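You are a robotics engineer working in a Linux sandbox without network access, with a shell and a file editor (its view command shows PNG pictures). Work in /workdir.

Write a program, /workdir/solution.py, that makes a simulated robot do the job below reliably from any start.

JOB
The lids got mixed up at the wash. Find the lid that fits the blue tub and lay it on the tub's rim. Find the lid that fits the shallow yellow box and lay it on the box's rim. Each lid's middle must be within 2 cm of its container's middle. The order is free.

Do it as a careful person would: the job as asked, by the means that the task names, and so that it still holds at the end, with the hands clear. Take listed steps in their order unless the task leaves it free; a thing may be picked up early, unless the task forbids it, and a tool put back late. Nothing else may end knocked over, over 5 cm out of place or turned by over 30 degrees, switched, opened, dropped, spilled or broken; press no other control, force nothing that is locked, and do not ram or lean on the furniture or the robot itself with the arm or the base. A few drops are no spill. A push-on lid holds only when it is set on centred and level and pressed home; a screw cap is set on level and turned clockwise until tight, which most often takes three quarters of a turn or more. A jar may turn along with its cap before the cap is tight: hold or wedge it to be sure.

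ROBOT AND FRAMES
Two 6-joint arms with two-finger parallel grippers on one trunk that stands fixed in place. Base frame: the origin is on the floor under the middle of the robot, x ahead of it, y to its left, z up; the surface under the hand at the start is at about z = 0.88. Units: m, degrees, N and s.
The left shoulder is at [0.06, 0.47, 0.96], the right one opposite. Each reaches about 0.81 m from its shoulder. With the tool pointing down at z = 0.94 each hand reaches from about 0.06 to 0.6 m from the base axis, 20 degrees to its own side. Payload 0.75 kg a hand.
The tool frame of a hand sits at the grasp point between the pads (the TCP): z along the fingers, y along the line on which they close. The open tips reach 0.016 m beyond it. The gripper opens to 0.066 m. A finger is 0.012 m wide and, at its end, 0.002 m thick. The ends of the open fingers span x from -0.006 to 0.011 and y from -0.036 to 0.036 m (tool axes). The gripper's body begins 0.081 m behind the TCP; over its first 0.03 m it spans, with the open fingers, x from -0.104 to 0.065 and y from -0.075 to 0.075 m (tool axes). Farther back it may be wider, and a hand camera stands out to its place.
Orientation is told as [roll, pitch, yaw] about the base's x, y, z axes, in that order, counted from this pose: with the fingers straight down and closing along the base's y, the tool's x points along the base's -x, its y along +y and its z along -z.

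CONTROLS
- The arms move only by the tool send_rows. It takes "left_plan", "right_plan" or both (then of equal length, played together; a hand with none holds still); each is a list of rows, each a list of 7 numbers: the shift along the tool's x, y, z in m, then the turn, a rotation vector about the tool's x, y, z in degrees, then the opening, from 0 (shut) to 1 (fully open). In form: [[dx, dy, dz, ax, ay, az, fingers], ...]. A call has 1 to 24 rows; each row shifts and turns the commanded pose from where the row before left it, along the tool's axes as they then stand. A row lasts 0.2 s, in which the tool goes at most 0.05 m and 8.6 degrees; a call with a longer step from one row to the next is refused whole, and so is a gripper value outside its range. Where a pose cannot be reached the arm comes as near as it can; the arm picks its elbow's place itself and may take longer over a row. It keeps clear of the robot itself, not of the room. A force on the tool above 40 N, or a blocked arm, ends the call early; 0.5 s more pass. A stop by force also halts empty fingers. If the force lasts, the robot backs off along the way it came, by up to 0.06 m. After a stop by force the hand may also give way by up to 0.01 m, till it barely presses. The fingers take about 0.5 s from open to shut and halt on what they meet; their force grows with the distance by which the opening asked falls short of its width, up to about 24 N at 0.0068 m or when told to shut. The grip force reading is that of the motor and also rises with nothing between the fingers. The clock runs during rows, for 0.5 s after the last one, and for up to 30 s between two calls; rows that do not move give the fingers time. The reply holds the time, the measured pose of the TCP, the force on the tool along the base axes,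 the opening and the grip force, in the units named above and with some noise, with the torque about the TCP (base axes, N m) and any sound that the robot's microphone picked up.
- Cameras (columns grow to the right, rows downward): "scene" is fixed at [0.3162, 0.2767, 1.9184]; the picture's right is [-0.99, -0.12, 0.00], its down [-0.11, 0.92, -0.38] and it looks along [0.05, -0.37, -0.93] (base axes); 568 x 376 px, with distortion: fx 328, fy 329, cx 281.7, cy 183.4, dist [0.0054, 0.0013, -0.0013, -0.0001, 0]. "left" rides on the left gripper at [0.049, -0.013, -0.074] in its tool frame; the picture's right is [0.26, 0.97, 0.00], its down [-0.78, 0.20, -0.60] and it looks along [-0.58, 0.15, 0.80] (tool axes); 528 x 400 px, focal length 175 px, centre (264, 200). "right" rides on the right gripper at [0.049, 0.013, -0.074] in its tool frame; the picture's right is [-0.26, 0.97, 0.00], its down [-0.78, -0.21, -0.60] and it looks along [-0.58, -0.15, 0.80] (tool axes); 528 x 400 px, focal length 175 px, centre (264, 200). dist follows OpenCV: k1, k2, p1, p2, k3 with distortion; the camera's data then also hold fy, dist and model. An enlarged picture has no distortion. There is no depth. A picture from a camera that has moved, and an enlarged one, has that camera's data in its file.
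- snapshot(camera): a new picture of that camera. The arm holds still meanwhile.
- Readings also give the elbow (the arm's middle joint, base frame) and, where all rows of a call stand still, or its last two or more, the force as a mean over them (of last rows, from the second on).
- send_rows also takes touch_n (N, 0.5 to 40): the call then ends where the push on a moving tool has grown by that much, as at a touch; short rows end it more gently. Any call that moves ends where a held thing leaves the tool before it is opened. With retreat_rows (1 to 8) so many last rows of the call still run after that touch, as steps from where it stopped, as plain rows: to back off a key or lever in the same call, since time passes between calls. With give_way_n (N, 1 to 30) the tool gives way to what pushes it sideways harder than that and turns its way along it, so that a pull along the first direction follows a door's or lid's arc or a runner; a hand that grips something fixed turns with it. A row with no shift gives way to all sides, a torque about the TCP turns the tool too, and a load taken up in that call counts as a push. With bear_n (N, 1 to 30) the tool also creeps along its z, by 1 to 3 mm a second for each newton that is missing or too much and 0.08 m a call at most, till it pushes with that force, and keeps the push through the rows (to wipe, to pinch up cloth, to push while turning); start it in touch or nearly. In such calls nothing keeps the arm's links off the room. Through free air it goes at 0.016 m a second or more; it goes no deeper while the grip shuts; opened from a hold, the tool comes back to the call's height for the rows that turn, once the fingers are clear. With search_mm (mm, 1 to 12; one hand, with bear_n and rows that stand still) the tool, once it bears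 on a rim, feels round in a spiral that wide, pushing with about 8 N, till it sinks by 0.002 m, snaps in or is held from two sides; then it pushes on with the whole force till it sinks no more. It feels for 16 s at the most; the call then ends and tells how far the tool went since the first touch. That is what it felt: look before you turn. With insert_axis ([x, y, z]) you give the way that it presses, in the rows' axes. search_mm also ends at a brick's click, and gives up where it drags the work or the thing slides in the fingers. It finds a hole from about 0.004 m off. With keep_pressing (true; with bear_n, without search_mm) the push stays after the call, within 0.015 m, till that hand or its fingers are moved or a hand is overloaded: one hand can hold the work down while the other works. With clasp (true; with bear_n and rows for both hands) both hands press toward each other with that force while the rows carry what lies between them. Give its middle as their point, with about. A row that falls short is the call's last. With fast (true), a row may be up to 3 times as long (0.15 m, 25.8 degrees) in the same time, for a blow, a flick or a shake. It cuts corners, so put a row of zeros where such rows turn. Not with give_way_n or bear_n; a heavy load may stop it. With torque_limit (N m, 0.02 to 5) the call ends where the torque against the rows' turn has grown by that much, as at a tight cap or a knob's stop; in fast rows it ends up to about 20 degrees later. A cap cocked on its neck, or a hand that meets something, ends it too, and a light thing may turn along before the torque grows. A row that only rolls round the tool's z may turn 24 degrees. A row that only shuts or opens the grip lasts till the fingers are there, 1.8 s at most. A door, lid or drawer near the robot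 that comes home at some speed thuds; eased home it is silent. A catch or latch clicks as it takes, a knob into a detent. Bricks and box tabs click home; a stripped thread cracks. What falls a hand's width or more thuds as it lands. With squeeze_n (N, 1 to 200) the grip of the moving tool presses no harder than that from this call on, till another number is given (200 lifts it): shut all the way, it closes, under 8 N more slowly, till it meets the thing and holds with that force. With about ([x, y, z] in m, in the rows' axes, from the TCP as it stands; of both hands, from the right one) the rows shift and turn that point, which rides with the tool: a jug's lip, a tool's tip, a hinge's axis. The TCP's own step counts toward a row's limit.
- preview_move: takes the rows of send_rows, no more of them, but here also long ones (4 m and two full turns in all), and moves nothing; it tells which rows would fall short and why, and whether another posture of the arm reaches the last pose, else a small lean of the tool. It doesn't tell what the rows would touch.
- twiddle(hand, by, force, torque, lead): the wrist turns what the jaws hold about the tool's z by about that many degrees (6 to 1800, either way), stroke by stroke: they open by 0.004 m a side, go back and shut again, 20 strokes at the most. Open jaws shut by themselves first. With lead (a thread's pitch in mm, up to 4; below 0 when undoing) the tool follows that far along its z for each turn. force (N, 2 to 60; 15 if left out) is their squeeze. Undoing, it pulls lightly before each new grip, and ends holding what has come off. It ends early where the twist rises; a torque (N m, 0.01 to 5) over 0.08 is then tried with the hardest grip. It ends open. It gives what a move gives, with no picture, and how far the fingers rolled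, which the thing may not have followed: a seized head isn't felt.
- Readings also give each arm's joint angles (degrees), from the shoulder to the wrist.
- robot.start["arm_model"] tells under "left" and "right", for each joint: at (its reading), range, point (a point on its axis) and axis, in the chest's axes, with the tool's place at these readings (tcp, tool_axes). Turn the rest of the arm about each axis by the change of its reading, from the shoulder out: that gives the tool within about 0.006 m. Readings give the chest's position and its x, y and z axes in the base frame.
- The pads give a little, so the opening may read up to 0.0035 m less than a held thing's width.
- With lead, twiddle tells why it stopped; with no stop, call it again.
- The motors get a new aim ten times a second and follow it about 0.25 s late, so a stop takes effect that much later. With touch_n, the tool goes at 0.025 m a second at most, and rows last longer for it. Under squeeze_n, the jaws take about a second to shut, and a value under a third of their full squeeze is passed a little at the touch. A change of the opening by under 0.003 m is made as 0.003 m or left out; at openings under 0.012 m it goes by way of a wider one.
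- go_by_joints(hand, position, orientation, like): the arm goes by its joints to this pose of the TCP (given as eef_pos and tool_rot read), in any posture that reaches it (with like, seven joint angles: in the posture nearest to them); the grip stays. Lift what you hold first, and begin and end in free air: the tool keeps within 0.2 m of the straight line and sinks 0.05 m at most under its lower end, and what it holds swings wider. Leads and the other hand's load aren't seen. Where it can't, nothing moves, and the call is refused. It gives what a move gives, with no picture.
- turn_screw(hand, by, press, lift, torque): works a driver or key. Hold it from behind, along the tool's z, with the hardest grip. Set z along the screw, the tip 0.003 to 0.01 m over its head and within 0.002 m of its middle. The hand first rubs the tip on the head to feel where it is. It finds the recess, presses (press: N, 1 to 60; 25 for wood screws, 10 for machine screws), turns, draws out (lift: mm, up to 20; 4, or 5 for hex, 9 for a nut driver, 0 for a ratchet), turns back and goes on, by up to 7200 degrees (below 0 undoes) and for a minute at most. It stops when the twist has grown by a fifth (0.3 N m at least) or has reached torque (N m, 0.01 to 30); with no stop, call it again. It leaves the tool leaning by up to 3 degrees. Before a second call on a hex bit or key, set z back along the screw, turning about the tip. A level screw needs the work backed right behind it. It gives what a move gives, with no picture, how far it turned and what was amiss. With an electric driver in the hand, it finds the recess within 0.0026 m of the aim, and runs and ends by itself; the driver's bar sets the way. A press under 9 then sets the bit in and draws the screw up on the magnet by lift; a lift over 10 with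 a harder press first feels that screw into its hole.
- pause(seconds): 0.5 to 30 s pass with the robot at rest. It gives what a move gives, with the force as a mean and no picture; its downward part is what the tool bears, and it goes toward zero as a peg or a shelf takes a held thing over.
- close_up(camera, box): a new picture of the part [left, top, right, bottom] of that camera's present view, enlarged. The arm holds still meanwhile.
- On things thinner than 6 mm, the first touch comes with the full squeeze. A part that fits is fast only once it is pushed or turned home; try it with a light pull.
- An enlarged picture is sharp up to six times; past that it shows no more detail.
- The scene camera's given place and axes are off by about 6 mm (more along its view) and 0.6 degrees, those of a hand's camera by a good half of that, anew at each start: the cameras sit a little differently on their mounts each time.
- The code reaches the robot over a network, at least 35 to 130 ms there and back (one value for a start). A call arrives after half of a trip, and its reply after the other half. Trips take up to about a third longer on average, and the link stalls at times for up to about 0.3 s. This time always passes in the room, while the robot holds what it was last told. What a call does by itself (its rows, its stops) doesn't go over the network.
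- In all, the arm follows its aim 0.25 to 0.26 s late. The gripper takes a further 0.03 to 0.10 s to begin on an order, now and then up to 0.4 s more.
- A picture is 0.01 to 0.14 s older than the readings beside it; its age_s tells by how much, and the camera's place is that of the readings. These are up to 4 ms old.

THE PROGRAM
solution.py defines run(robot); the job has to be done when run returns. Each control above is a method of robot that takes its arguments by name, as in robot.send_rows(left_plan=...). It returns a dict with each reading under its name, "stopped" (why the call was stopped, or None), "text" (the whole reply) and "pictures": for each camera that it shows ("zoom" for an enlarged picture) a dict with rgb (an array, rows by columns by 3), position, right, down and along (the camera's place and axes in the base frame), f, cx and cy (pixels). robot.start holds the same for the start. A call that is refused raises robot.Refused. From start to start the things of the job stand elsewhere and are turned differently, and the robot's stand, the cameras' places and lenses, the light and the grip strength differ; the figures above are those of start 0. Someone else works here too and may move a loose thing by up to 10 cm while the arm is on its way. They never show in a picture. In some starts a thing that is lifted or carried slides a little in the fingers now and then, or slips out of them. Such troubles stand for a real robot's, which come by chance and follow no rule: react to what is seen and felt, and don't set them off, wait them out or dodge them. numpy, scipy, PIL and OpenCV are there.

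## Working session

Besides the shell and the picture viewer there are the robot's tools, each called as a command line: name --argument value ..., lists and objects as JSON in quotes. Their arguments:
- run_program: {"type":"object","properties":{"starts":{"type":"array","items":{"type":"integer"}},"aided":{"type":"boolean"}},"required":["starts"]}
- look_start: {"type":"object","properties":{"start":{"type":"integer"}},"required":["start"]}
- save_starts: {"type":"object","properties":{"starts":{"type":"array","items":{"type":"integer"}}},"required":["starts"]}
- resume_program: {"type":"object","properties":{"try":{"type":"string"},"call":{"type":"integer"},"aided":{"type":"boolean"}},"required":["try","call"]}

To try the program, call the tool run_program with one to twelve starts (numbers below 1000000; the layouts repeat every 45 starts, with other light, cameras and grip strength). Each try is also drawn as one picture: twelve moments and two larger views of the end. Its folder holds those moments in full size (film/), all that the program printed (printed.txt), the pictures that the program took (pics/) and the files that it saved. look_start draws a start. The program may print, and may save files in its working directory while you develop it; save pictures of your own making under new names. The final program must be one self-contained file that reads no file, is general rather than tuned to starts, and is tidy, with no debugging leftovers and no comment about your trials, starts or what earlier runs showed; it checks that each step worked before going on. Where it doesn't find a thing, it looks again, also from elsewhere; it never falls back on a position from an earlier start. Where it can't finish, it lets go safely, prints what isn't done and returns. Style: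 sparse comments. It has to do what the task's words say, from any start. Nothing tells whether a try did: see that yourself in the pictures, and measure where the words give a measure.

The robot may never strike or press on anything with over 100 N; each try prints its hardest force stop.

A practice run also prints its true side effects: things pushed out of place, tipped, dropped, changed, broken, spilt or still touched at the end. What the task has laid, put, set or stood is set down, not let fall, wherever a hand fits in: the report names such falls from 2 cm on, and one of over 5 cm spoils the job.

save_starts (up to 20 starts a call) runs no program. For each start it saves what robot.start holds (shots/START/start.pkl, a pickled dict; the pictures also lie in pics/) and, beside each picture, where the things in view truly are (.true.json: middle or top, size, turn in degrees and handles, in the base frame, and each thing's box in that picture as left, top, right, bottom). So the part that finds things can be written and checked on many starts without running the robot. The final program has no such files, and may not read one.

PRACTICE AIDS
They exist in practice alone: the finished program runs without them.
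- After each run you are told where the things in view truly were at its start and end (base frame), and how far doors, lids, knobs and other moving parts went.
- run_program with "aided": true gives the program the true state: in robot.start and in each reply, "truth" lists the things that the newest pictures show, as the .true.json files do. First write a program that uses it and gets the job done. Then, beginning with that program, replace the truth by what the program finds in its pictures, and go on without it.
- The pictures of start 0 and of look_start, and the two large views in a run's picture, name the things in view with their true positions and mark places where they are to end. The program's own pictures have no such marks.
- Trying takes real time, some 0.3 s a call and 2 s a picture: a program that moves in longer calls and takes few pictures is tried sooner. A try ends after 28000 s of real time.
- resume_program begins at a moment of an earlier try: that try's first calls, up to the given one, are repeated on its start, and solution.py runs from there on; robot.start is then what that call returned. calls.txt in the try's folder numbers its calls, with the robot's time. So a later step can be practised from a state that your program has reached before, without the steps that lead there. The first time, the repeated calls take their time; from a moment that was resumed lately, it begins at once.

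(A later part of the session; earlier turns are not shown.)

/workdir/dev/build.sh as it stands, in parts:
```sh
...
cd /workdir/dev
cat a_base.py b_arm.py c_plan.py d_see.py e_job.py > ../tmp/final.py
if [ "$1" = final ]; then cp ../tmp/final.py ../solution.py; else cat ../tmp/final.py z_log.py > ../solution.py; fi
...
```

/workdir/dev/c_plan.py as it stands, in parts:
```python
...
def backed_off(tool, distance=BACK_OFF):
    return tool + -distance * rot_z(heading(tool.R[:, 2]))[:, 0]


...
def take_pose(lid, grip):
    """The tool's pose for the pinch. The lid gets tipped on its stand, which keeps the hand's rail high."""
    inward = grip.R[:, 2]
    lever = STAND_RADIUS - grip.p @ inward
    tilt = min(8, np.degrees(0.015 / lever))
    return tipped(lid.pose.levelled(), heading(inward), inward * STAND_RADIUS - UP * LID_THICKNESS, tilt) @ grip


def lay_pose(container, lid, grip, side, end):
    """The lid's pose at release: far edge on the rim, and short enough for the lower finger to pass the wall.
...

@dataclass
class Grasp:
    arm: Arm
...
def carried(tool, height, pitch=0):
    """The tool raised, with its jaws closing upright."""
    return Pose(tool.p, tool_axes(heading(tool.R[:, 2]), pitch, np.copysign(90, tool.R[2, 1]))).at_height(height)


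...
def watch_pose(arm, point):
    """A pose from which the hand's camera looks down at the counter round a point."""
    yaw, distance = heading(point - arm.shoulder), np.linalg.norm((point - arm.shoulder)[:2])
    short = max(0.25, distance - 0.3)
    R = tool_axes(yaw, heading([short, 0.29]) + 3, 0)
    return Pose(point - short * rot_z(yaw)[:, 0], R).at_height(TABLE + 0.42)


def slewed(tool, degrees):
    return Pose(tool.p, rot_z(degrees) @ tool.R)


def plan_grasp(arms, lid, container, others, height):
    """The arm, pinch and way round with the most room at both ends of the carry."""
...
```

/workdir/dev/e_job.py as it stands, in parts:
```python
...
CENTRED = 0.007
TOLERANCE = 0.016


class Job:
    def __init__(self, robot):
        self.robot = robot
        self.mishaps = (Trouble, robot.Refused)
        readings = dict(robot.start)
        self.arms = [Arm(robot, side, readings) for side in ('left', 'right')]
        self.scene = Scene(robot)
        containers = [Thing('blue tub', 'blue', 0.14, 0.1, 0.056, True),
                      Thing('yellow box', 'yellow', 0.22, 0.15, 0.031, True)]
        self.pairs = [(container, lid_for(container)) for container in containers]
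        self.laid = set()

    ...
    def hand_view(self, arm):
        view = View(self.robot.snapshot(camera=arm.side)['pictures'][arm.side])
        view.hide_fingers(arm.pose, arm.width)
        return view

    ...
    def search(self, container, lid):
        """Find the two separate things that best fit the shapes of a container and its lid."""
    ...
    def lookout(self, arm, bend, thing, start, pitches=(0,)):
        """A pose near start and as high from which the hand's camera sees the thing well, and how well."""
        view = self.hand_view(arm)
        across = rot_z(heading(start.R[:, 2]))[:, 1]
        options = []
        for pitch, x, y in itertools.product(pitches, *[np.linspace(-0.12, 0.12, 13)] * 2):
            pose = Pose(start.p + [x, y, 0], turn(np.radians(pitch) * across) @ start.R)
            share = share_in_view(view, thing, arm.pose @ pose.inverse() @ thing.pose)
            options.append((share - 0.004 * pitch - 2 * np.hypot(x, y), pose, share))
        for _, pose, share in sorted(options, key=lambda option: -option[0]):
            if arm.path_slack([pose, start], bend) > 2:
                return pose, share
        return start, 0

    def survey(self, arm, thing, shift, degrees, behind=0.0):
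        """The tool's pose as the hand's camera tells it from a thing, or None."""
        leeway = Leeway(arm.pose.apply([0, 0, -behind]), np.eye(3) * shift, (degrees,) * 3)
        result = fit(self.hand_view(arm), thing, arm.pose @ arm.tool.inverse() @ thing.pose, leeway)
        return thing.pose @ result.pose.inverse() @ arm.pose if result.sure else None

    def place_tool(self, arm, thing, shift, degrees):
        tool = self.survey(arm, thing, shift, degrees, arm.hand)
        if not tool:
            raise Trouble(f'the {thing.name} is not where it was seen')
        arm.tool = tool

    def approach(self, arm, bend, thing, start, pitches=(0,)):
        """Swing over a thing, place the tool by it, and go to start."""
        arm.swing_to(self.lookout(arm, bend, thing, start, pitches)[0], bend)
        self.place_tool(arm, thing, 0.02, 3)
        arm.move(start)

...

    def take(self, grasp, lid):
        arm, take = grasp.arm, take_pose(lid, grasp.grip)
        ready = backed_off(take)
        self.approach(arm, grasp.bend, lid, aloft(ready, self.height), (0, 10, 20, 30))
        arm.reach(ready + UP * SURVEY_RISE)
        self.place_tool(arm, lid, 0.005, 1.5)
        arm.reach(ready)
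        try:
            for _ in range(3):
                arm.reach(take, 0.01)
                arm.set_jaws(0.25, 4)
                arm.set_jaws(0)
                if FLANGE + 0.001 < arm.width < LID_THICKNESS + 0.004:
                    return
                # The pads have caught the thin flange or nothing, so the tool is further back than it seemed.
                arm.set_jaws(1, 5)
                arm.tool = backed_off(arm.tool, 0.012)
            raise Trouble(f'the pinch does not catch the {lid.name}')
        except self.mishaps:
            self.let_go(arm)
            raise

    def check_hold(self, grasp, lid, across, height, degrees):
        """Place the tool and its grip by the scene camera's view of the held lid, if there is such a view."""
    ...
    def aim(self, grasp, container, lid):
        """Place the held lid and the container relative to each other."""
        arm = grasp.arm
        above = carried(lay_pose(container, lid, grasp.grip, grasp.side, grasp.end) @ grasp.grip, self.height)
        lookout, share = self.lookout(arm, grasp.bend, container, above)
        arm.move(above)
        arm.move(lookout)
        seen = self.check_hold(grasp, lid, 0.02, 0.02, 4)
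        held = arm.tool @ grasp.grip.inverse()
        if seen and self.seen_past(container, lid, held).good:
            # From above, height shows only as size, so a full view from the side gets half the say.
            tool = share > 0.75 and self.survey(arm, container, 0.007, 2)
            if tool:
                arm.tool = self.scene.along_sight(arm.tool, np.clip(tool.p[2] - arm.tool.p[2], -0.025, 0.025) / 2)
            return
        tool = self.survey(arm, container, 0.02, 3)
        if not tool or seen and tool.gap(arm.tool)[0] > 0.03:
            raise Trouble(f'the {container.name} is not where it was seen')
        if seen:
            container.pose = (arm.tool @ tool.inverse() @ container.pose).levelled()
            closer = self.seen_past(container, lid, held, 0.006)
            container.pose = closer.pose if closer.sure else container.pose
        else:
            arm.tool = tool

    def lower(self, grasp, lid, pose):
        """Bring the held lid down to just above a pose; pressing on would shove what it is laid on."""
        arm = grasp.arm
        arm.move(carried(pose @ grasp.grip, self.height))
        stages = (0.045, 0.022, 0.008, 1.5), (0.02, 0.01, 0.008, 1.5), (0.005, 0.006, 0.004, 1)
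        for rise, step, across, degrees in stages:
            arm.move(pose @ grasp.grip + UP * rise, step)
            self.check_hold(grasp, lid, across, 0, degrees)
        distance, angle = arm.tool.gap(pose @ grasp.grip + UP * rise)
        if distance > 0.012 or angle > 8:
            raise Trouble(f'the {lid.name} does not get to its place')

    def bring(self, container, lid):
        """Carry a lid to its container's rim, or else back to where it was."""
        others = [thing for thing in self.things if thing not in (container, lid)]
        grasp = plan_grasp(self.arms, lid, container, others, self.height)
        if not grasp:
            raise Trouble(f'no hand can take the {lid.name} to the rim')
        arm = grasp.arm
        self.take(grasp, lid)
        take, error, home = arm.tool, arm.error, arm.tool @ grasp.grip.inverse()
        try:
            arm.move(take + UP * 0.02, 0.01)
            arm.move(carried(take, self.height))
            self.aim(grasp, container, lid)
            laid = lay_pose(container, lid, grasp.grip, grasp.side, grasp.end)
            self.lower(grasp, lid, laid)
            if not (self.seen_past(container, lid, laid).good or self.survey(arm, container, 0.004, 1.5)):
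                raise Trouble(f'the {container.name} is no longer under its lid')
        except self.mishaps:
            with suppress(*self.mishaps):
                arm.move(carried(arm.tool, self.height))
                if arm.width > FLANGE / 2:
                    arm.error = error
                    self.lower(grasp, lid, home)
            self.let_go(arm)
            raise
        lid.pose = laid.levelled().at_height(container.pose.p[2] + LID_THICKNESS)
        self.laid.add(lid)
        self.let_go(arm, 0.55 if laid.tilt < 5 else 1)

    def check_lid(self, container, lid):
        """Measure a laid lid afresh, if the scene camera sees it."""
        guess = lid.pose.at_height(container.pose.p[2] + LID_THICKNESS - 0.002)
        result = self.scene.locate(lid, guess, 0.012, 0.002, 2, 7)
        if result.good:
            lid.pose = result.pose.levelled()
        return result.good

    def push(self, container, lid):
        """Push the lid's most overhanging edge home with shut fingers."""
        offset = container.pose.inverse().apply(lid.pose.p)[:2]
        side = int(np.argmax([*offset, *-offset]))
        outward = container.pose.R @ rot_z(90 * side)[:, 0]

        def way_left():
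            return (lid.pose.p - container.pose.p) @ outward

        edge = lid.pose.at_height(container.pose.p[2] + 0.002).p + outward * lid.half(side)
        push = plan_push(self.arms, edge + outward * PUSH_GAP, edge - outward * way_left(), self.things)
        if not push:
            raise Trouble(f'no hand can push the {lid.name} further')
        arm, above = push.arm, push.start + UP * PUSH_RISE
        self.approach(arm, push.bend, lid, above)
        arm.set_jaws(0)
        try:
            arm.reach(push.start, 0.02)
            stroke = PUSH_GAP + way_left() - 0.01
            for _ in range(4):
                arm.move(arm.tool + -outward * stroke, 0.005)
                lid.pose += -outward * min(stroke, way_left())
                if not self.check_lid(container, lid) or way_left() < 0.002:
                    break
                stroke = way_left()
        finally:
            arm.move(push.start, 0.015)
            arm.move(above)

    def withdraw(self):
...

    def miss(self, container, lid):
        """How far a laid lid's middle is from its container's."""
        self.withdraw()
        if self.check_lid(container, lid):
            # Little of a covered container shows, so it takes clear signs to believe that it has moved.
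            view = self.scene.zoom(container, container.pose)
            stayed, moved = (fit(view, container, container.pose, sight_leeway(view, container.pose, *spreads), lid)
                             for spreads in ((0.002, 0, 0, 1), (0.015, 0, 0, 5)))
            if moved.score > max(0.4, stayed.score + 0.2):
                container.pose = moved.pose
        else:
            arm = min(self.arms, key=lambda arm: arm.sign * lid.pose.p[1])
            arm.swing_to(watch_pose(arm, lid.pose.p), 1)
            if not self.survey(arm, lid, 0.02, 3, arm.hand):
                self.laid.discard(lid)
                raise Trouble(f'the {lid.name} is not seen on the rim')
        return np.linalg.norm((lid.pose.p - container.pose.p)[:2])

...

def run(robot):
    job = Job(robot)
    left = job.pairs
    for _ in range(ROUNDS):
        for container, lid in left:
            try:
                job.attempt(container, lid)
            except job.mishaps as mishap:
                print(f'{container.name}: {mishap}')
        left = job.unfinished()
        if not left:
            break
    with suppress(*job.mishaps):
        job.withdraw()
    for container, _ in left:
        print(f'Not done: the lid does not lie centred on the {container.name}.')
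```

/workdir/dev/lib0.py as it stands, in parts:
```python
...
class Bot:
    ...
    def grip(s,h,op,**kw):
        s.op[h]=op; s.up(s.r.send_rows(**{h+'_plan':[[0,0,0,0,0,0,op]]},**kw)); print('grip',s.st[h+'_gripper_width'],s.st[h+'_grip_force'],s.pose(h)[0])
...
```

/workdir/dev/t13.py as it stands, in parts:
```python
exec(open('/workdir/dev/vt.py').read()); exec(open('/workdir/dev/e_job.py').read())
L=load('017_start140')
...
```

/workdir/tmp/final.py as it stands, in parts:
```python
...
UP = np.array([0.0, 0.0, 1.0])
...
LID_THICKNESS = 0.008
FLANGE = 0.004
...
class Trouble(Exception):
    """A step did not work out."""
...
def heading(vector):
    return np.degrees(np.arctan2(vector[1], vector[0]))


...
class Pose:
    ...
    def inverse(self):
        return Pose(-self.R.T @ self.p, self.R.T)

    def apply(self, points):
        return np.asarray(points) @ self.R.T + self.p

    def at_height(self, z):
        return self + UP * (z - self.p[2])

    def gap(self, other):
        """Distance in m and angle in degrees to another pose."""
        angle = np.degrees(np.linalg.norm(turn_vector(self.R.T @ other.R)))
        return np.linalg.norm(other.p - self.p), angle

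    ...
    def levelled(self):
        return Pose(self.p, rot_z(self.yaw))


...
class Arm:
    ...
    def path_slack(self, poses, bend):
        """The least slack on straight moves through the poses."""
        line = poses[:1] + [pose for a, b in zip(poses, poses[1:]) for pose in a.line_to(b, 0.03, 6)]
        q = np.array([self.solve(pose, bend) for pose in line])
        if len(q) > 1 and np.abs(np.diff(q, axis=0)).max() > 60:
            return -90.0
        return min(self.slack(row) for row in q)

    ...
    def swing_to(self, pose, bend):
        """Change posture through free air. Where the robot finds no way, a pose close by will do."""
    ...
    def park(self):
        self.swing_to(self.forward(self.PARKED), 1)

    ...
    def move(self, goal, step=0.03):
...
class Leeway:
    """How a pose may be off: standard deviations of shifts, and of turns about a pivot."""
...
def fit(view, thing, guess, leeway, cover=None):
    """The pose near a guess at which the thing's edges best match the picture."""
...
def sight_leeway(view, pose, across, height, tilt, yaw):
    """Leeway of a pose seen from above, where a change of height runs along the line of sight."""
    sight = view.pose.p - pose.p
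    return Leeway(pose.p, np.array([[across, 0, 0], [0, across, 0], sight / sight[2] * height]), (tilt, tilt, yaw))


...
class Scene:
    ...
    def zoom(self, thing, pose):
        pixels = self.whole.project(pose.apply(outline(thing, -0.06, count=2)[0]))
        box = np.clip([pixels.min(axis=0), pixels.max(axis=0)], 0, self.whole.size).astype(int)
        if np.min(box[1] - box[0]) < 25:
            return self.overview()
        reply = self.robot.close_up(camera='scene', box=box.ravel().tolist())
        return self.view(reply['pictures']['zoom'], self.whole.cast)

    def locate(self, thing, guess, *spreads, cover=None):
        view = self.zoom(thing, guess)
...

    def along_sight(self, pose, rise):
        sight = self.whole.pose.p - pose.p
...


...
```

```bash
cd /workdir/dev; cp e_job.py ../tmp/e_job_029.py; python - <<'E'
p='e_job.py'; s=open(p).read()
def rep(a,b):
    global s
    assert s.count(a)==1,a
    s=s.replace(a,b)
def between(a,b,new):
    global s
    i=s.index(a); j=s.index(b,i); s=s[:i]+new+s[j:]
rep("TOLERANCE = 0.016\n","TOLERANCE = 0.016\nTIPPED = 11\n")
rep("self.laid = set()","self.laid = {}")
between("    def survey(","    def place_tool(",'''    def hand_fit(self, arm, thing, shift, degrees, behind):
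        leeway = Leeway(arm.pose.apply([0, 0, -behind]), np.eye(3) * shift, (degrees,) * 3)
        return fit(self.hand_view(arm), thing, arm.pose @ arm.tool.inverse() @ thing.pose, leeway)

    def survey(self, arm, thing, shift, degrees, behind=0.0):
        """The tool's pose as the hand's camera tells it from a thing, or None."""
        result = self.hand_fit(arm, thing, shift, degrees, behind)
        return thing.pose @ result.pose.inverse() @ arm.pose if result.sure else None

''')
rep('''    def take(self, grasp, lid):
        arm, take = grasp.arm, take_pose(lid, grasp.grip)
        ready = backed_off(take)
''','''    def take(self, grasp, lid, take):
        arm, ready = grasp.arm, backed_off(take)
''')
rep('''        lookout, share = self.lookout(arm, grasp.bend, container, above)
''','''        lookout = self.lookout(arm, grasp.bend, container, above)
''')
between("            # From above, height shows only as size, so","            return\n","")
rep('''from which the hand's camera sees the thing well, and how well."""''','''from which the hand's camera sees the thing well."""''')
rep('''            options.append((share - 0.004 * pitch - 2 * np.hypot(x, y), pose, share))
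        for _, pose, share in sorted(options, key=lambda option: -option[0]):
            if arm.path_slack([pose, start], bend) > 2:
                return pose, share
        return start, 0
''','''            options.append((share - 0.004 * pitch - 2 * np.hypot(x, y), pose))
        for _, pose in sorted(options, key=lambda option: -option[0]):
            if arm.path_slack([pose, start], bend) > 2:
                return pose
        return start
''')
rep("self.lookout(arm, bend, thing, start, pitches)[0]","self.lookout(arm, bend, thing, start, pitches)")
between("    def lower(","        take, error, home",'''    def gauge(self, grasp, container):
        """Correct the held lid's height over the container from the side. From above it shows only as size."""
        arm = grasp.arm
        tool = self.survey(arm, container, (0.003, 0.003, 0.008), 1.5)
        if tool:
            seen, believed = ((pose @ grasp.grip.inverse()).p[2] for pose in (tool, arm.tool))
            arm.tool = self.scene.along_sight(arm.tool, np.clip(seen - believed, -0.025, 0.025))

    def lower(self, grasp, lid, pose, onto=None):
        """Bring the held lid down to just above a pose; pressing on would shove what it is laid on."""
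        arm = grasp.arm
        arm.move(carried(pose @ grasp.grip, self.height))
        arm.move(pose @ grasp.grip + UP * 0.045, 0.022)
        self.check_hold(grasp, lid, 0.008, 0, 1.5)
        if onto:
            self.gauge(grasp, onto)
        for rise, step, across, degrees in (0.022, 0.01, 0.008, 1.5), (0.011, 0.006, 0.004, 1), (0.005, 0.004, 0.004, 1):
            arm.move(pose @ grasp.grip + UP * rise, step)
            self.check_hold(grasp, lid, across, 0, degrees)
        distance, angle = arm.tool.gap(pose @ grasp.grip + UP * rise)
        if distance > 0.012 or angle > 8:
            raise Trouble(f'the {lid.name} does not get to its place')

    def bring(self, container, lid, grasp, take):
        """Carry a lid to its container's rim, or else back to where it was."""
        arm = grasp.arm
        self.take(grasp, lid, take)
''')
rep("            self.lower(grasp, lid, laid)\n","            self.lower(grasp, lid, laid, container)\n")
rep('''        lid.pose = laid.levelled().at_height(container.pose.p[2] + LID_THICKNESS)
        self.laid.add(lid)
''','''        lid.pose = resting(laid, container)
        self.laid[lid] = grasp
''')
between("    def check_lid(","    def push(",'''    def fetch(self, container, lid):
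        self.search(container, lid)
        for other in self.pairs:
            if not other[0].pose:
                with suppress(Trouble):
                    self.search(*other)
        others = [thing for thing in self.things if thing not in (container, lid)]
        grasp = plan_grasp(self.arms, lid, container, others, self.height)
        if not grasp:
            raise Trouble(f'no hand can take the {lid.name} to the rim')
        self.bring(container, lid, grasp, take_pose(lid, grasp.grip))

    def lay_again(self, container, lid):
        """Pinch a lid that has tipped into its container where it was let go, and lay it anew."""
        grasp = self.laid[lid]
        give = lay_pose(container, lid, grasp.grip, grasp.side, grasp.end) @ grasp.grip
        edge = lid.pose @ grasp.grip
        if (edge.p - give.p) @ give.R[:, 2] > 0.008:
            raise Trouble(f'the {lid.name} has tipped in too far to be taken again')
        take = Pose(edge.p, slewed(give, heading(edge.R[:, 2]) - heading(give.R[:, 2])).R)
        self.bring(container, lid, grasp, take.at_height(max(edge.p[2], give.p[2])))

''')
rep('''                lid.pose += -outward * min(stroke, way_left())
                if not self.check_lid(container, lid) or way_left() < 0.002:
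                    break
''','''                guess = lid.pose + -outward * min(stroke, way_left())
                result = self.scene.locate(lid, guess, 0.012, 0.002, 2, 7)
                lid.pose = resting(result.pose if result.good else guess, container)
                if not result.good or way_left() < 0.002:
                    break
''')
between("    def miss(","def run(",'''    def follow(self, container, lid):
        """Little of a covered container shows, so it takes clear signs to believe that it has moved."""
        view = self.scene.zoom(container, container.pose)
        stayed, moved = (fit(view, container, container.pose, sight_leeway(view, container.pose, *spreads), lid)
                         for spreads in ((0.002, 0, 0, 1), (0.015, 0, 0, 5)))
        if moved.score > max(0.4, stayed.score + 0.2) and moved.pose.gap(container.pose)[0] > 0.013:
            container.pose = moved.pose

    def covered(self, container, lid):
        """Whether a hand's camera sees the lid there rather than the bare rim."""
        arm = min(self.arms, key=lambda arm: arm.sign * lid.pose.p[1])
        arm.swing_to(watch_pose(arm, lid.pose.p), 1)
        flat, bare = (self.hand_fit(arm, thing, 0.02, 3, arm.hand) for thing in (lid, container))
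        arm.park()
        return flat.sure and flat.score > bare.score

    def miss(self, container, lid):
        """Measure a laid lid afresh, and tell how far its middle is from its container's."""
        self.withdraw()
        guess = resting(lid.pose, container)
        view = self.scene.zoom(lid, guess)
        flat, tipped, bare = (fit(view, thing, guess, sight_leeway(view, guess, 0.012, height, tilt, 7))
                              for thing, height, tilt in ((lid, 0.002, 2), (lid, 0.005, 10), (container, 0.005, 0)))
        if tipped.sure and tipped.pose.tilt > TIPPED and tipped.score > max(flat.score + 0.08, bare.score):
            lid.pose = tipped.pose
        elif flat.good and flat.score > bare.score:
            lid.pose = flat.pose.levelled()
            self.follow(container, lid)
        elif not self.covered(container, lid):
            del self.laid[lid]
            raise Trouble(f'the {lid.name} is not seen on the rim')
        return np.linalg.norm((lid.pose.p - container.pose.p)[:2])

    def attempt(self, container, lid):
        self.withdraw()
        if lid not in self.laid:
            self.fetch(container, lid)
        for _ in range(4):
            miss = self.miss(container, lid)
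            if lid.pose.tilt > TIPPED:
                self.lay_again(container, lid)
            elif miss > CENTRED:
                self.push(container, lid)
            else:
                break

    def unfinished(self):
        left = []
        for container, lid in self.pairs:
            with suppress(*self.mishaps):
                if lid in self.laid and self.miss(container, lid) < TOLERANCE and lid.pose.tilt < TIPPED:
                    continue
            left.append((container, lid))
        return left


''')
open(p,'w').write(s)
p='c_plan.py'; s=open(p).read()
rep('''@dataclass
class Grasp:''','''def resting(pose, container):
    """A lid's pose, laid level on the rim."""
    return pose.levelled().at_height(container.pose.p[2] + (FLANGE + LID_THICKNESS) / 2)


@dataclass
class Grasp:''')
open(p,'w').write(s)
E
sed -n '/def aim/,/def gauge/p;/def push/,/def withdraw/p' e_job.py; sed -n '/def bring/,/def fetch/p' e_job.py
```

```text
    def aim(self, grasp, container, lid):
        """Place the held lid and the container relative to each other."""
        arm = grasp.arm
        above = carried(lay_pose(container, lid, grasp.grip, grasp.side, grasp.end) @ grasp.grip, self.height)
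        lookout = self.lookout(arm, grasp.bend, container, above)
        arm.move(above)
        arm.move(lookout)
        seen = self.check_hold(grasp, lid, 0.02, 0.02, 4)
        held = arm.tool @ grasp.grip.inverse()
        if seen and self.seen_past(container, lid, held).good:
            return
        tool = self.survey(arm, container, 0.02, 3)
        if not tool or seen and tool.gap(arm.tool)[0] > 0.03:
            raise Trouble(f'the {container.name} is not where it was seen')
        if seen:
            container.pose = (arm.tool @ tool.inverse() @ container.pose).levelled()
            closer = self.seen_past(container, lid, held, 0.006)
            container.pose = closer.pose if closer.sure else container.pose
        else:
            arm.tool = tool

    def gauge(self, grasp, container):
    def push(self, container, lid):
        """Push the lid's most overhanging edge home with shut fingers."""
        offset = container.pose.inverse().apply(lid.pose.p)[:2]
        side = int(np.argmax([*offset, *-offset]))
        outward = container.pose.R @ rot_z(90 * side)[:, 0]

        def way_left():
            return (lid.pose.p - container.pose.p) @ outward

        edge = lid.pose.at_height(container.pose.p[2] + 0.002).p + outward * lid.half(side)
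        push = plan_push(self.arms, edge + outward * PUSH_GAP, edge - outward * way_left(), self.things)
        if not push:
            raise Trouble(f'no hand can push the {lid.name} further')
        arm, above = push.arm, push.start + UP * PUSH_RISE
        self.approach(arm, push.bend, lid, above)
        arm.set_jaws(0)
        try:
            arm.reach(push.start, 0.02)
            stroke = PUSH_GAP + way_left() - 0.01
            for _ in range(4):
                arm.move(arm.tool + -outward * stroke, 0.005)
                guess = lid.pose + -outward * min(stroke, way_left())
                result = self.scene.locate(lid, guess, 0.012, 0.002, 2, 7)
                lid.pose = resting(result.pose if result.good else guess, container)
                if not result.good or way_left() < 0.002:
                    break
                stroke = way_left()
        finally:
            arm.move(push.start, 0.015)
            arm.move(above)

    def withdraw(self):
    def bring(self, container, lid, grasp, take):
        """Carry a lid to its container's rim, or else back to where it was."""
        arm = grasp.arm
        self.take(grasp, lid, take)
        take, error, home = arm.tool, arm.error, arm.tool @ grasp.grip.inverse()
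        try:
            arm.move(take + UP * 0.02, 0.01)
            arm.move(carried(take, self.height))
            self.aim(grasp, container, lid)
            laid = lay_pose(container, lid, grasp.grip, grasp.side, grasp.end)
            self.lower(grasp, lid, laid, container)
            if not (self.seen_past(container, lid, laid).good or self.survey(arm, container, 0.004, 1.5)):
                raise Trouble(f'the {container.name} is no longer under its lid')
        except self.mishaps:
            with suppress(*self.mishaps):
                arm.move(carried(arm.tool, self.height))
                if arm.width > FLANGE / 2:
                    arm.error = error
                    self.lower(grasp, lid, home)
            self.let_go(arm)
            raise
        lid.pose = resting(laid, container)
        self.laid[lid] = grasp
        self.let_go(arm, 0.55 if laid.tilt < 5 else 1)

    def fetch(self, container, lid):
```

```bash
cd /workdir/dev; ls; wc -l a_base.py b_arm.py c_plan.py d_see.py e_job.py z_log.py y_fault.py; cat build.sh; cat e_job.py
```

```text
a_base.py
aided.py
b_arm.py
build.sh
c_plan.py
cover.py
d_see.py
data.py
e1.py
e2.py
e3.py
e_job.py
lg.sh
lib0.py
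lm.py
mont.py
plantest.py
pm.py
pt2.py
pt3.py
pt4.py
show.py
sum.sh
t1.py
t10.py
t11.py
t12.py
t13.py
t14.py
t15.py
t16.py
t17.py
t18.py
t19.py
t2.py
t20.py
t21.py
t22.py
t23.py
t24.py
t25.py
t26.py
t27.py
t28.py
t29.py
t3.py
t4.py
t5.py
t6.py
t7.py
t8.py
t9.py
v.py
vt.py
y_data.py
y_dbg.py
y_fault.py
z_log.py
  130 a_base.py
  159 b_arm.py
  202 c_plan.py
  323 d_see.py
  359 e_job.py
   65 z_log.py
   47 y_fault.py
 1285 total
#!/bin/bash
cd /workdir/dev
cat a_base.py b_arm.py c_plan.py d_see.py e_job.py > ../tmp/final.py
if [ "$1" = final ]; then cp ../tmp/final.py ../solution.py; else cat ../tmp/final.py z_log.py > ../solution.py; fi
cd /workdir/tmp && python -c "import ast;ast.parse(open('/workdir/solution.py').read())" && wc -l /workdir/solution.py
ROUNDS = 4
CONVINCING = 0.24
CENTRED = 0.007
TOLERANCE = 0.016
TIPPED = 11


class Job:
    def __init__(self, robot):
        self.robot = robot
        self.mishaps = (Trouble, robot.Refused)
        readings = dict(robot.start)
        self.arms = [Arm(robot, side, readings) for side in ('left', 'right')]
        self.scene = Scene(robot)
        containers = [Thing('blue tub', 'blue', 0.14, 0.1, 0.056, True),
                      Thing('yellow box', 'yellow', 0.22, 0.15, 0.031, True)]
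        self.pairs = [(container, lid_for(container)) for container in containers]
        self.laid = {}

    @property
    def things(self):
        return [thing for pair in self.pairs for thing in pair if thing.pose]

    @property
    def height(self):
        """The height for carrying."""
        return max([thing.pose.p[2] for thing in self.things], default=TABLE + 0.15) + CARRY_RISE

    def hand_view(self, arm):
        view = View(self.robot.snapshot(camera=arm.side)['pictures'][arm.side])
        view.hide_fingers(arm.pose, arm.width)
        return view

    def looks(self, thing):
        """Further and further looks for a colour and size: how far each is trusted, and its (picture, place) pairs."""
        yield 1.0, ((self.scene.zoom(thing, spot), spot) for spot in sightings(self.scene.overview(), thing))
        for y, arm in itertools.product((0.2, 0.4, 0), self.arms):
            arm.swing_to(watch_pose(arm, np.array([0.44, -arm.sign * y, TABLE])), 1)
            view = self.hand_view(arm)
            arm.park()
            yield 0.8, ((view, spot) for spot in sightings(view, thing))

    def search(self, container, lid):
        """Find the two separate things that best fit the shapes of a container and its lid."""
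        def apart(a, b):
            level = self.scene.along_sight(a.pose, b.pose.p[2] - a.pose.p[2])
            return level.gap(b.pose)[0] > 0.75 * container.width

        fits, best = {container: [], lid: []}, None
        for trust, places in self.looks(container):
            for view, spot in places:
                for thing, quarter in itertools.product(fits, (0, 90)):
                    result = fit(view, thing, slewed(spot, quarter), sight_leeway(view, spot, 0.018, 0.06, 0, 6))
                    if result.good and result.pose.p[2] > TABLE - 0.035:
                        fits[thing].append(replace(result, score=trust * merit(view, thing, result)))
            choices = [pair for pair in itertools.product(*fits.values()) if apart(*pair)]
            best = max(choices, key=lambda pair: pair[0].score + pair[1].score, default=None)
            if best and min(result.score for result in best) > CONVINCING:
                break
        if not best:
            raise Trouble(f'the {container.name} and its lid are not both in sight')
        for thing, result in zip(fits, best):
            closer = self.scene.locate(thing, result.pose, 0.02, 0.03, 0, 4)
            thing.pose = closer.pose if closer.sure else result.pose
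        if not container.raised:
            self.ground(container)
        for thing in fits:
            thing.stand = thing.pose + -UP * thing.depth if thing.raised else None

    def ground(self, container):
        """Put a container on the table. The first time, part of its miss is laid to the camera's height."""
        if not self.scene.shift.any():
            self.scene.shift = UP * 0.6 * (TABLE + container.height - container.pose.p[2])
            for thing in self.things:
                thing.pose += self.scene.shift
        container.pose = self.scene.along_sight(container.pose, TABLE + container.height - container.pose.p[2])

    def lookout(self, arm, bend, thing, start, pitches=(0,)):
        """A pose near start and as high from which the hand's camera sees the thing well."""
        view = self.hand_view(arm)
        across = rot_z(heading(start.R[:, 2]))[:, 1]
        options = []
        for pitch, x, y in itertools.product(pitches, *[np.linspace(-0.12, 0.12, 13)] * 2):
            pose = Pose(start.p + [x, y, 0], turn(np.radians(pitch) * across) @ start.R)
            share = share_in_view(view, thing, arm.pose @ pose.inverse() @ thing.pose)
            options.append((share - 0.004 * pitch - 2 * np.hypot(x, y), pose))
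        for _, pose in sorted(options, key=lambda option: -option[0]):
            if arm.path_slack([pose, start], bend) > 2:
                return pose
        return start

    def hand_fit(self, arm, thing, shift, degrees, behind):
        leeway = Leeway(arm.pose.apply([0, 0, -behind]), np.eye(3) * shift, (degrees,) * 3)
        return fit(self.hand_view(arm), thing, arm.pose @ arm.tool.inverse() @ thing.pose, leeway)

    def survey(self, arm, thing, shift, degrees, behind=0.0):
        """The tool's pose as the hand's camera tells it from a thing, or None."""
        result = self.hand_fit(arm, thing, shift, degrees, behind)
        return thing.pose @ result.pose.inverse() @ arm.pose if result.sure else None

    def place_tool(self, arm, thing, shift, degrees):
        tool = self.survey(arm, thing, shift, degrees, arm.hand)
        if not tool:
            raise Trouble(f'the {thing.name} is not where it was seen')
        arm.tool = tool

    def approach(self, arm, bend, thing, start, pitches=(0,)):
        """Swing over a thing, place the tool by it, and go to start."""
        arm.swing_to(self.lookout(arm, bend, thing, start, pitches), bend)
        self.place_tool(arm, thing, 0.02, 3)
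        arm.move(start)

    def let_go(self, arm, opening=1.0):
        """Opening lowers the under finger, and the lid's edge with it."""
        arm.set_jaws(opening, 5)
        arm.move(backed_off(arm.tool), 0.01)
        arm.move(carried(arm.tool, self.height))

    def take(self, grasp, lid, take):
        arm, ready = grasp.arm, backed_off(take)
        self.approach(arm, grasp.bend, lid, aloft(ready, self.height), (0, 10, 20, 30))
        arm.reach(ready + UP * SURVEY_RISE)
        self.place_tool(arm, lid, 0.005, 1.5)
        arm.reach(ready)
        try:
            for _ in range(3):
                arm.reach(take, 0.01)
                arm.set_jaws(0.25, 4)
                arm.set_jaws(0)
                if FLANGE + 0.001 < arm.width < LID_THICKNESS + 0.004:
                    return
                # The pads have caught the thin flange or nothing, so the tool is further back than it seemed.
                arm.set_jaws(1, 5)
                arm.tool = backed_off(arm.tool, 0.012)
            raise Trouble(f'the pinch does not catch the {lid.name}')
        except self.mishaps:
            self.let_go(arm)
            raise

    def check_hold(self, grasp, lid, across, height, degrees):
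        """Place the tool and its grip by the scene camera's view of the held lid, if there is such a view."""
        arm = grasp.arm
        if arm.width < FLANGE / 2:
            raise Trouble(f'the {lid.name} has slipped out')
        guess = arm.tool @ grasp.grip.inverse()
        view = self.scene.zoom(lid, guess)
        result = fit(view, lid, guess, sight_leeway(view, arm.tool, across, height, degrees, 2 * degrees))
        if result.good:
            grasp.grip = seen_grip(view, lid, result.pose, grasp.grip)
            arm.tool = result.pose @ grasp.grip
        return result.good

    def seen_past(self, container, lid, pose, across=0.001):
        """The container as the scene camera sees it near its place, past its lid at pose."""
        return self.scene.locate(container, container.pose, across, 0, 0, 1, cover=replace(lid, pose=pose))

    def aim(self, grasp, container, lid):
        """Place the held lid and the container relative to each other."""
        arm = grasp.arm
        above = carried(lay_pose(container, lid, grasp.grip, grasp.side, grasp.end) @ grasp.grip, self.height)
        lookout = self.lookout(arm, grasp.bend, container, above)
        arm.move(above)
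        arm.move(lookout)
        seen = self.check_hold(grasp, lid, 0.02, 0.02, 4)
        held = arm.tool @ grasp.grip.inverse()
        if seen and self.seen_past(container, lid, held).good:
            return
        tool = self.survey(arm, container, 0.02, 3)
        if not tool or seen and tool.gap(arm.tool)[0] > 0.03:
            raise Trouble(f'the {container.name} is not where it was seen')
        if seen:
            container.pose = (arm.tool @ tool.inverse() @ container.pose).levelled()
            closer = self.seen_past(container, lid, held, 0.006)
            container.pose = closer.pose if closer.sure else container.pose
        else:
            arm.tool = tool

    def gauge(self, grasp, container):
        """Correct the held lid's height over the container from the side. From above it shows only as size."""
        arm = grasp.arm
        tool = self.survey(arm, container, (0.003, 0.003, 0.008), 1.5)
        if tool:
            seen, believed = ((pose @ grasp.grip.inverse()).p[2] for pose in (tool, arm.tool))
            arm.tool = self.scene.along_sight(arm.tool, np.clip(seen - believed, -0.025, 0.025))

    def lower(self, grasp, lid, pose, onto=None):
        """Bring the held lid down to just above a pose; pressing on would shove what it is laid on."""
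        arm = grasp.arm
        arm.move(carried(pose @ grasp.grip, self.height))
        arm.move(pose @ grasp.grip + UP * 0.045, 0.022)
        self.check_hold(grasp, lid, 0.008, 0, 1.5)
        if onto:
            self.gauge(grasp, onto)
        for rise, step, across, degrees in (0.022, 0.01, 0.008, 1.5), (0.011, 0.006, 0.004, 1), (0.005, 0.004, 0.004, 1):
            arm.move(pose @ grasp.grip + UP * rise, step)
            self.check_hold(grasp, lid, across, 0, degrees)
        distance, angle = arm.tool.gap(pose @ grasp.grip + UP * rise)
        if distance > 0.012 or angle > 8:
            raise Trouble(f'the {lid.name} does not get to its place')

    def bring(self, container, lid, grasp, take):
        """Carry a lid to its container's rim, or else back to where it was."""
        arm = grasp.arm
        self.take(grasp, lid, take)
        take, error, home = arm.tool, arm.error, arm.tool @ grasp.grip.inverse()
        try:
            arm.move(take + UP * 0.02, 0.01)
            arm.move(carried(take, self.height))
            self.aim(grasp, container, lid)
            laid = lay_pose(container, lid, grasp.grip, grasp.side, grasp.end)
            self.lower(grasp, lid, laid, container)
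            if not (self.seen_past(container, lid, laid).good or self.survey(arm, container, 0.004, 1.5)):
                raise Trouble(f'the {container.name} is no longer under its lid')
        except self.mishaps:
            with suppress(*self.mishaps):
                arm.move(carried(arm.tool, self.height))
                if arm.width > FLANGE / 2:
                    arm.error = error
                    self.lower(grasp, lid, home)
            self.let_go(arm)
            raise
        lid.pose = resting(laid, container)
        self.laid[lid] = grasp
        self.let_go(arm, 0.55 if laid.tilt < 5 else 1)

    def fetch(self, container, lid):
        self.search(container, lid)
        for other in self.pairs:
            if not other[0].pose:
                with suppress(Trouble):
                    self.search(*other)
        others = [thing for thing in self.things if thing not in (container, lid)]
        grasp = plan_grasp(self.arms, lid, container, others, self.height)
        if not grasp:
            raise Trouble(f'no hand can take the {lid.name} to the rim')
        self.bring(container, lid, grasp, take_pose(lid, grasp.grip))

    def lay_again(self, container, lid):
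        """Pinch a lid that has tipped into its container where it was let go, and lay it anew."""
        grasp = self.laid[lid]
        give = lay_pose(container, lid, grasp.grip, grasp.side, grasp.end) @ grasp.grip
        edge = lid.pose @ grasp.grip
        if (edge.p - give.p) @ give.R[:, 2] > 0.008:
            raise Trouble(f'the {lid.name} has tipped in too far to be taken again')
        take = Pose(edge.p, slewed(give, heading(edge.R[:, 2]) - heading(give.R[:, 2])).R)
        self.bring(container, lid, grasp, take.at_height(max(edge.p[2], give.p[2])))

    def push(self, container, lid):
        """Push the lid's most overhanging edge home with shut fingers."""
        offset = container.pose.inverse().apply(lid.pose.p)[:2]
        side = int(np.argmax([*offset, *-offset]))
        outward = container.pose.R @ rot_z(90 * side)[:, 0]

        def way_left():
            return (lid.pose.p - container.pose.p) @ outward

        edge = lid.pose.at_height(container.pose.p[2] + 0.002).p + outward * lid.half(side)
        push = plan_push(self.arms, edge + outward * PUSH_GAP, edge - outward * way_left(), self.things)
        if not push:
            raise Trouble(f'no hand can push the {lid.name} further')
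        arm, above = push.arm, push.start + UP * PUSH_RISE
        self.approach(arm, push.bend, lid, above)
        arm.set_jaws(0)
        try:
            arm.reach(push.start, 0.02)
            stroke = PUSH_GAP + way_left() - 0.01
            for _ in range(4):
                arm.move(arm.tool + -outward * stroke, 0.005)
                guess = lid.pose + -outward * min(stroke, way_left())
                result = self.scene.locate(lid, guess, 0.012, 0.002, 2, 7)
                lid.pose = resting(result.pose if result.good else guess, container)
                if not result.good or way_left() < 0.002:
                    break
                stroke = way_left()
        finally:
            arm.move(push.start, 0.015)
            arm.move(above)

    def withdraw(self):
        for arm in self.arms:
            if not arm.parked:
                if arm.tool.p[2] < self.height + SWING_RISE - 0.01:
                    with suppress(*self.mishaps):
                        arm.move(arm.tool.at_height(self.height + SWING_RISE))
                arm.park()
                arm.set_jaws(1)

    def follow(self, container, lid):
        """Little of a covered container shows, so it takes clear signs to believe that it has moved."""
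        view = self.scene.zoom(container, container.pose)
        stayed, moved = (fit(view, container, container.pose, sight_leeway(view, container.pose, *spreads), lid)
                         for spreads in ((0.002, 0, 0, 1), (0.015, 0, 0, 5)))
        if moved.score > max(0.4, stayed.score + 0.2) and moved.pose.gap(container.pose)[0] > 0.013:
            container.pose = moved.pose

    def covered(self, container, lid):
        """Whether a hand's camera sees the lid there rather than the bare rim."""
        arm = min(self.arms, key=lambda arm: arm.sign * lid.pose.p[1])
        arm.swing_to(watch_pose(arm, lid.pose.p), 1)
        flat, bare = (self.hand_fit(arm, thing, 0.02, 3, arm.hand) for thing in (lid, container))
        arm.park()
        return flat.sure and flat.score > bare.score

    def miss(self, container, lid):
        """Measure a laid lid afresh, and tell how far its middle is from its container's."""
        self.withdraw()
        guess = resting(lid.pose, container)
        view = self.scene.zoom(lid, guess)
        flat, tipped, bare = (fit(view, thing, guess, sight_leeway(view, guess, 0.012, height, tilt, 7))
                              for thing, height, tilt in ((lid, 0.002, 2), (lid, 0.005, 10), (container, 0.005, 0)))
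        if tipped.sure and tipped.pose.tilt > TIPPED and tipped.score > max(flat.score + 0.08, bare.score):
            lid.pose = tipped.pose
        elif flat.good and flat.score > bare.score:
            lid.pose = flat.pose.levelled()
            self.follow(container, lid)
        elif not self.covered(container, lid):
            del self.laid[lid]
            raise Trouble(f'the {lid.name} is not seen on the rim')
        return np.linalg.norm((lid.pose.p - container.pose.p)[:2])

    def attempt(self, container, lid):
        self.withdraw()
        if lid not in self.laid:
            self.fetch(container, lid)
        for _ in range(4):
            miss = self.miss(container, lid)
            if lid.pose.tilt > TIPPED:
                self.lay_again(container, lid)
            elif miss > CENTRED:
                self.push(container, lid)
            else:
                break

    def unfinished(self):
        left = []
        for container, lid in self.pairs:
            with suppress(*self.mishaps):
                if lid in self.laid and self.miss(container, lid) < TOLERANCE and lid.pose.tilt < TIPPED:
                    continue
            left.append((container, lid))
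        return left


def run(robot):
    job = Job(robot)
    left = job.pairs
    for _ in range(ROUNDS):
        for container, lid in left:
            try:
                job.attempt(container, lid)
            except job.mishaps as mishap:
                print(f'{container.name}: {mishap}')
        left = job.unfinished()
        if not left:
            break
    with suppress(*job.mishaps):
        job.withdraw()
    for container, _ in left:
        print(f'Not done: the lid does not lie centred on the {container.name}.')
```

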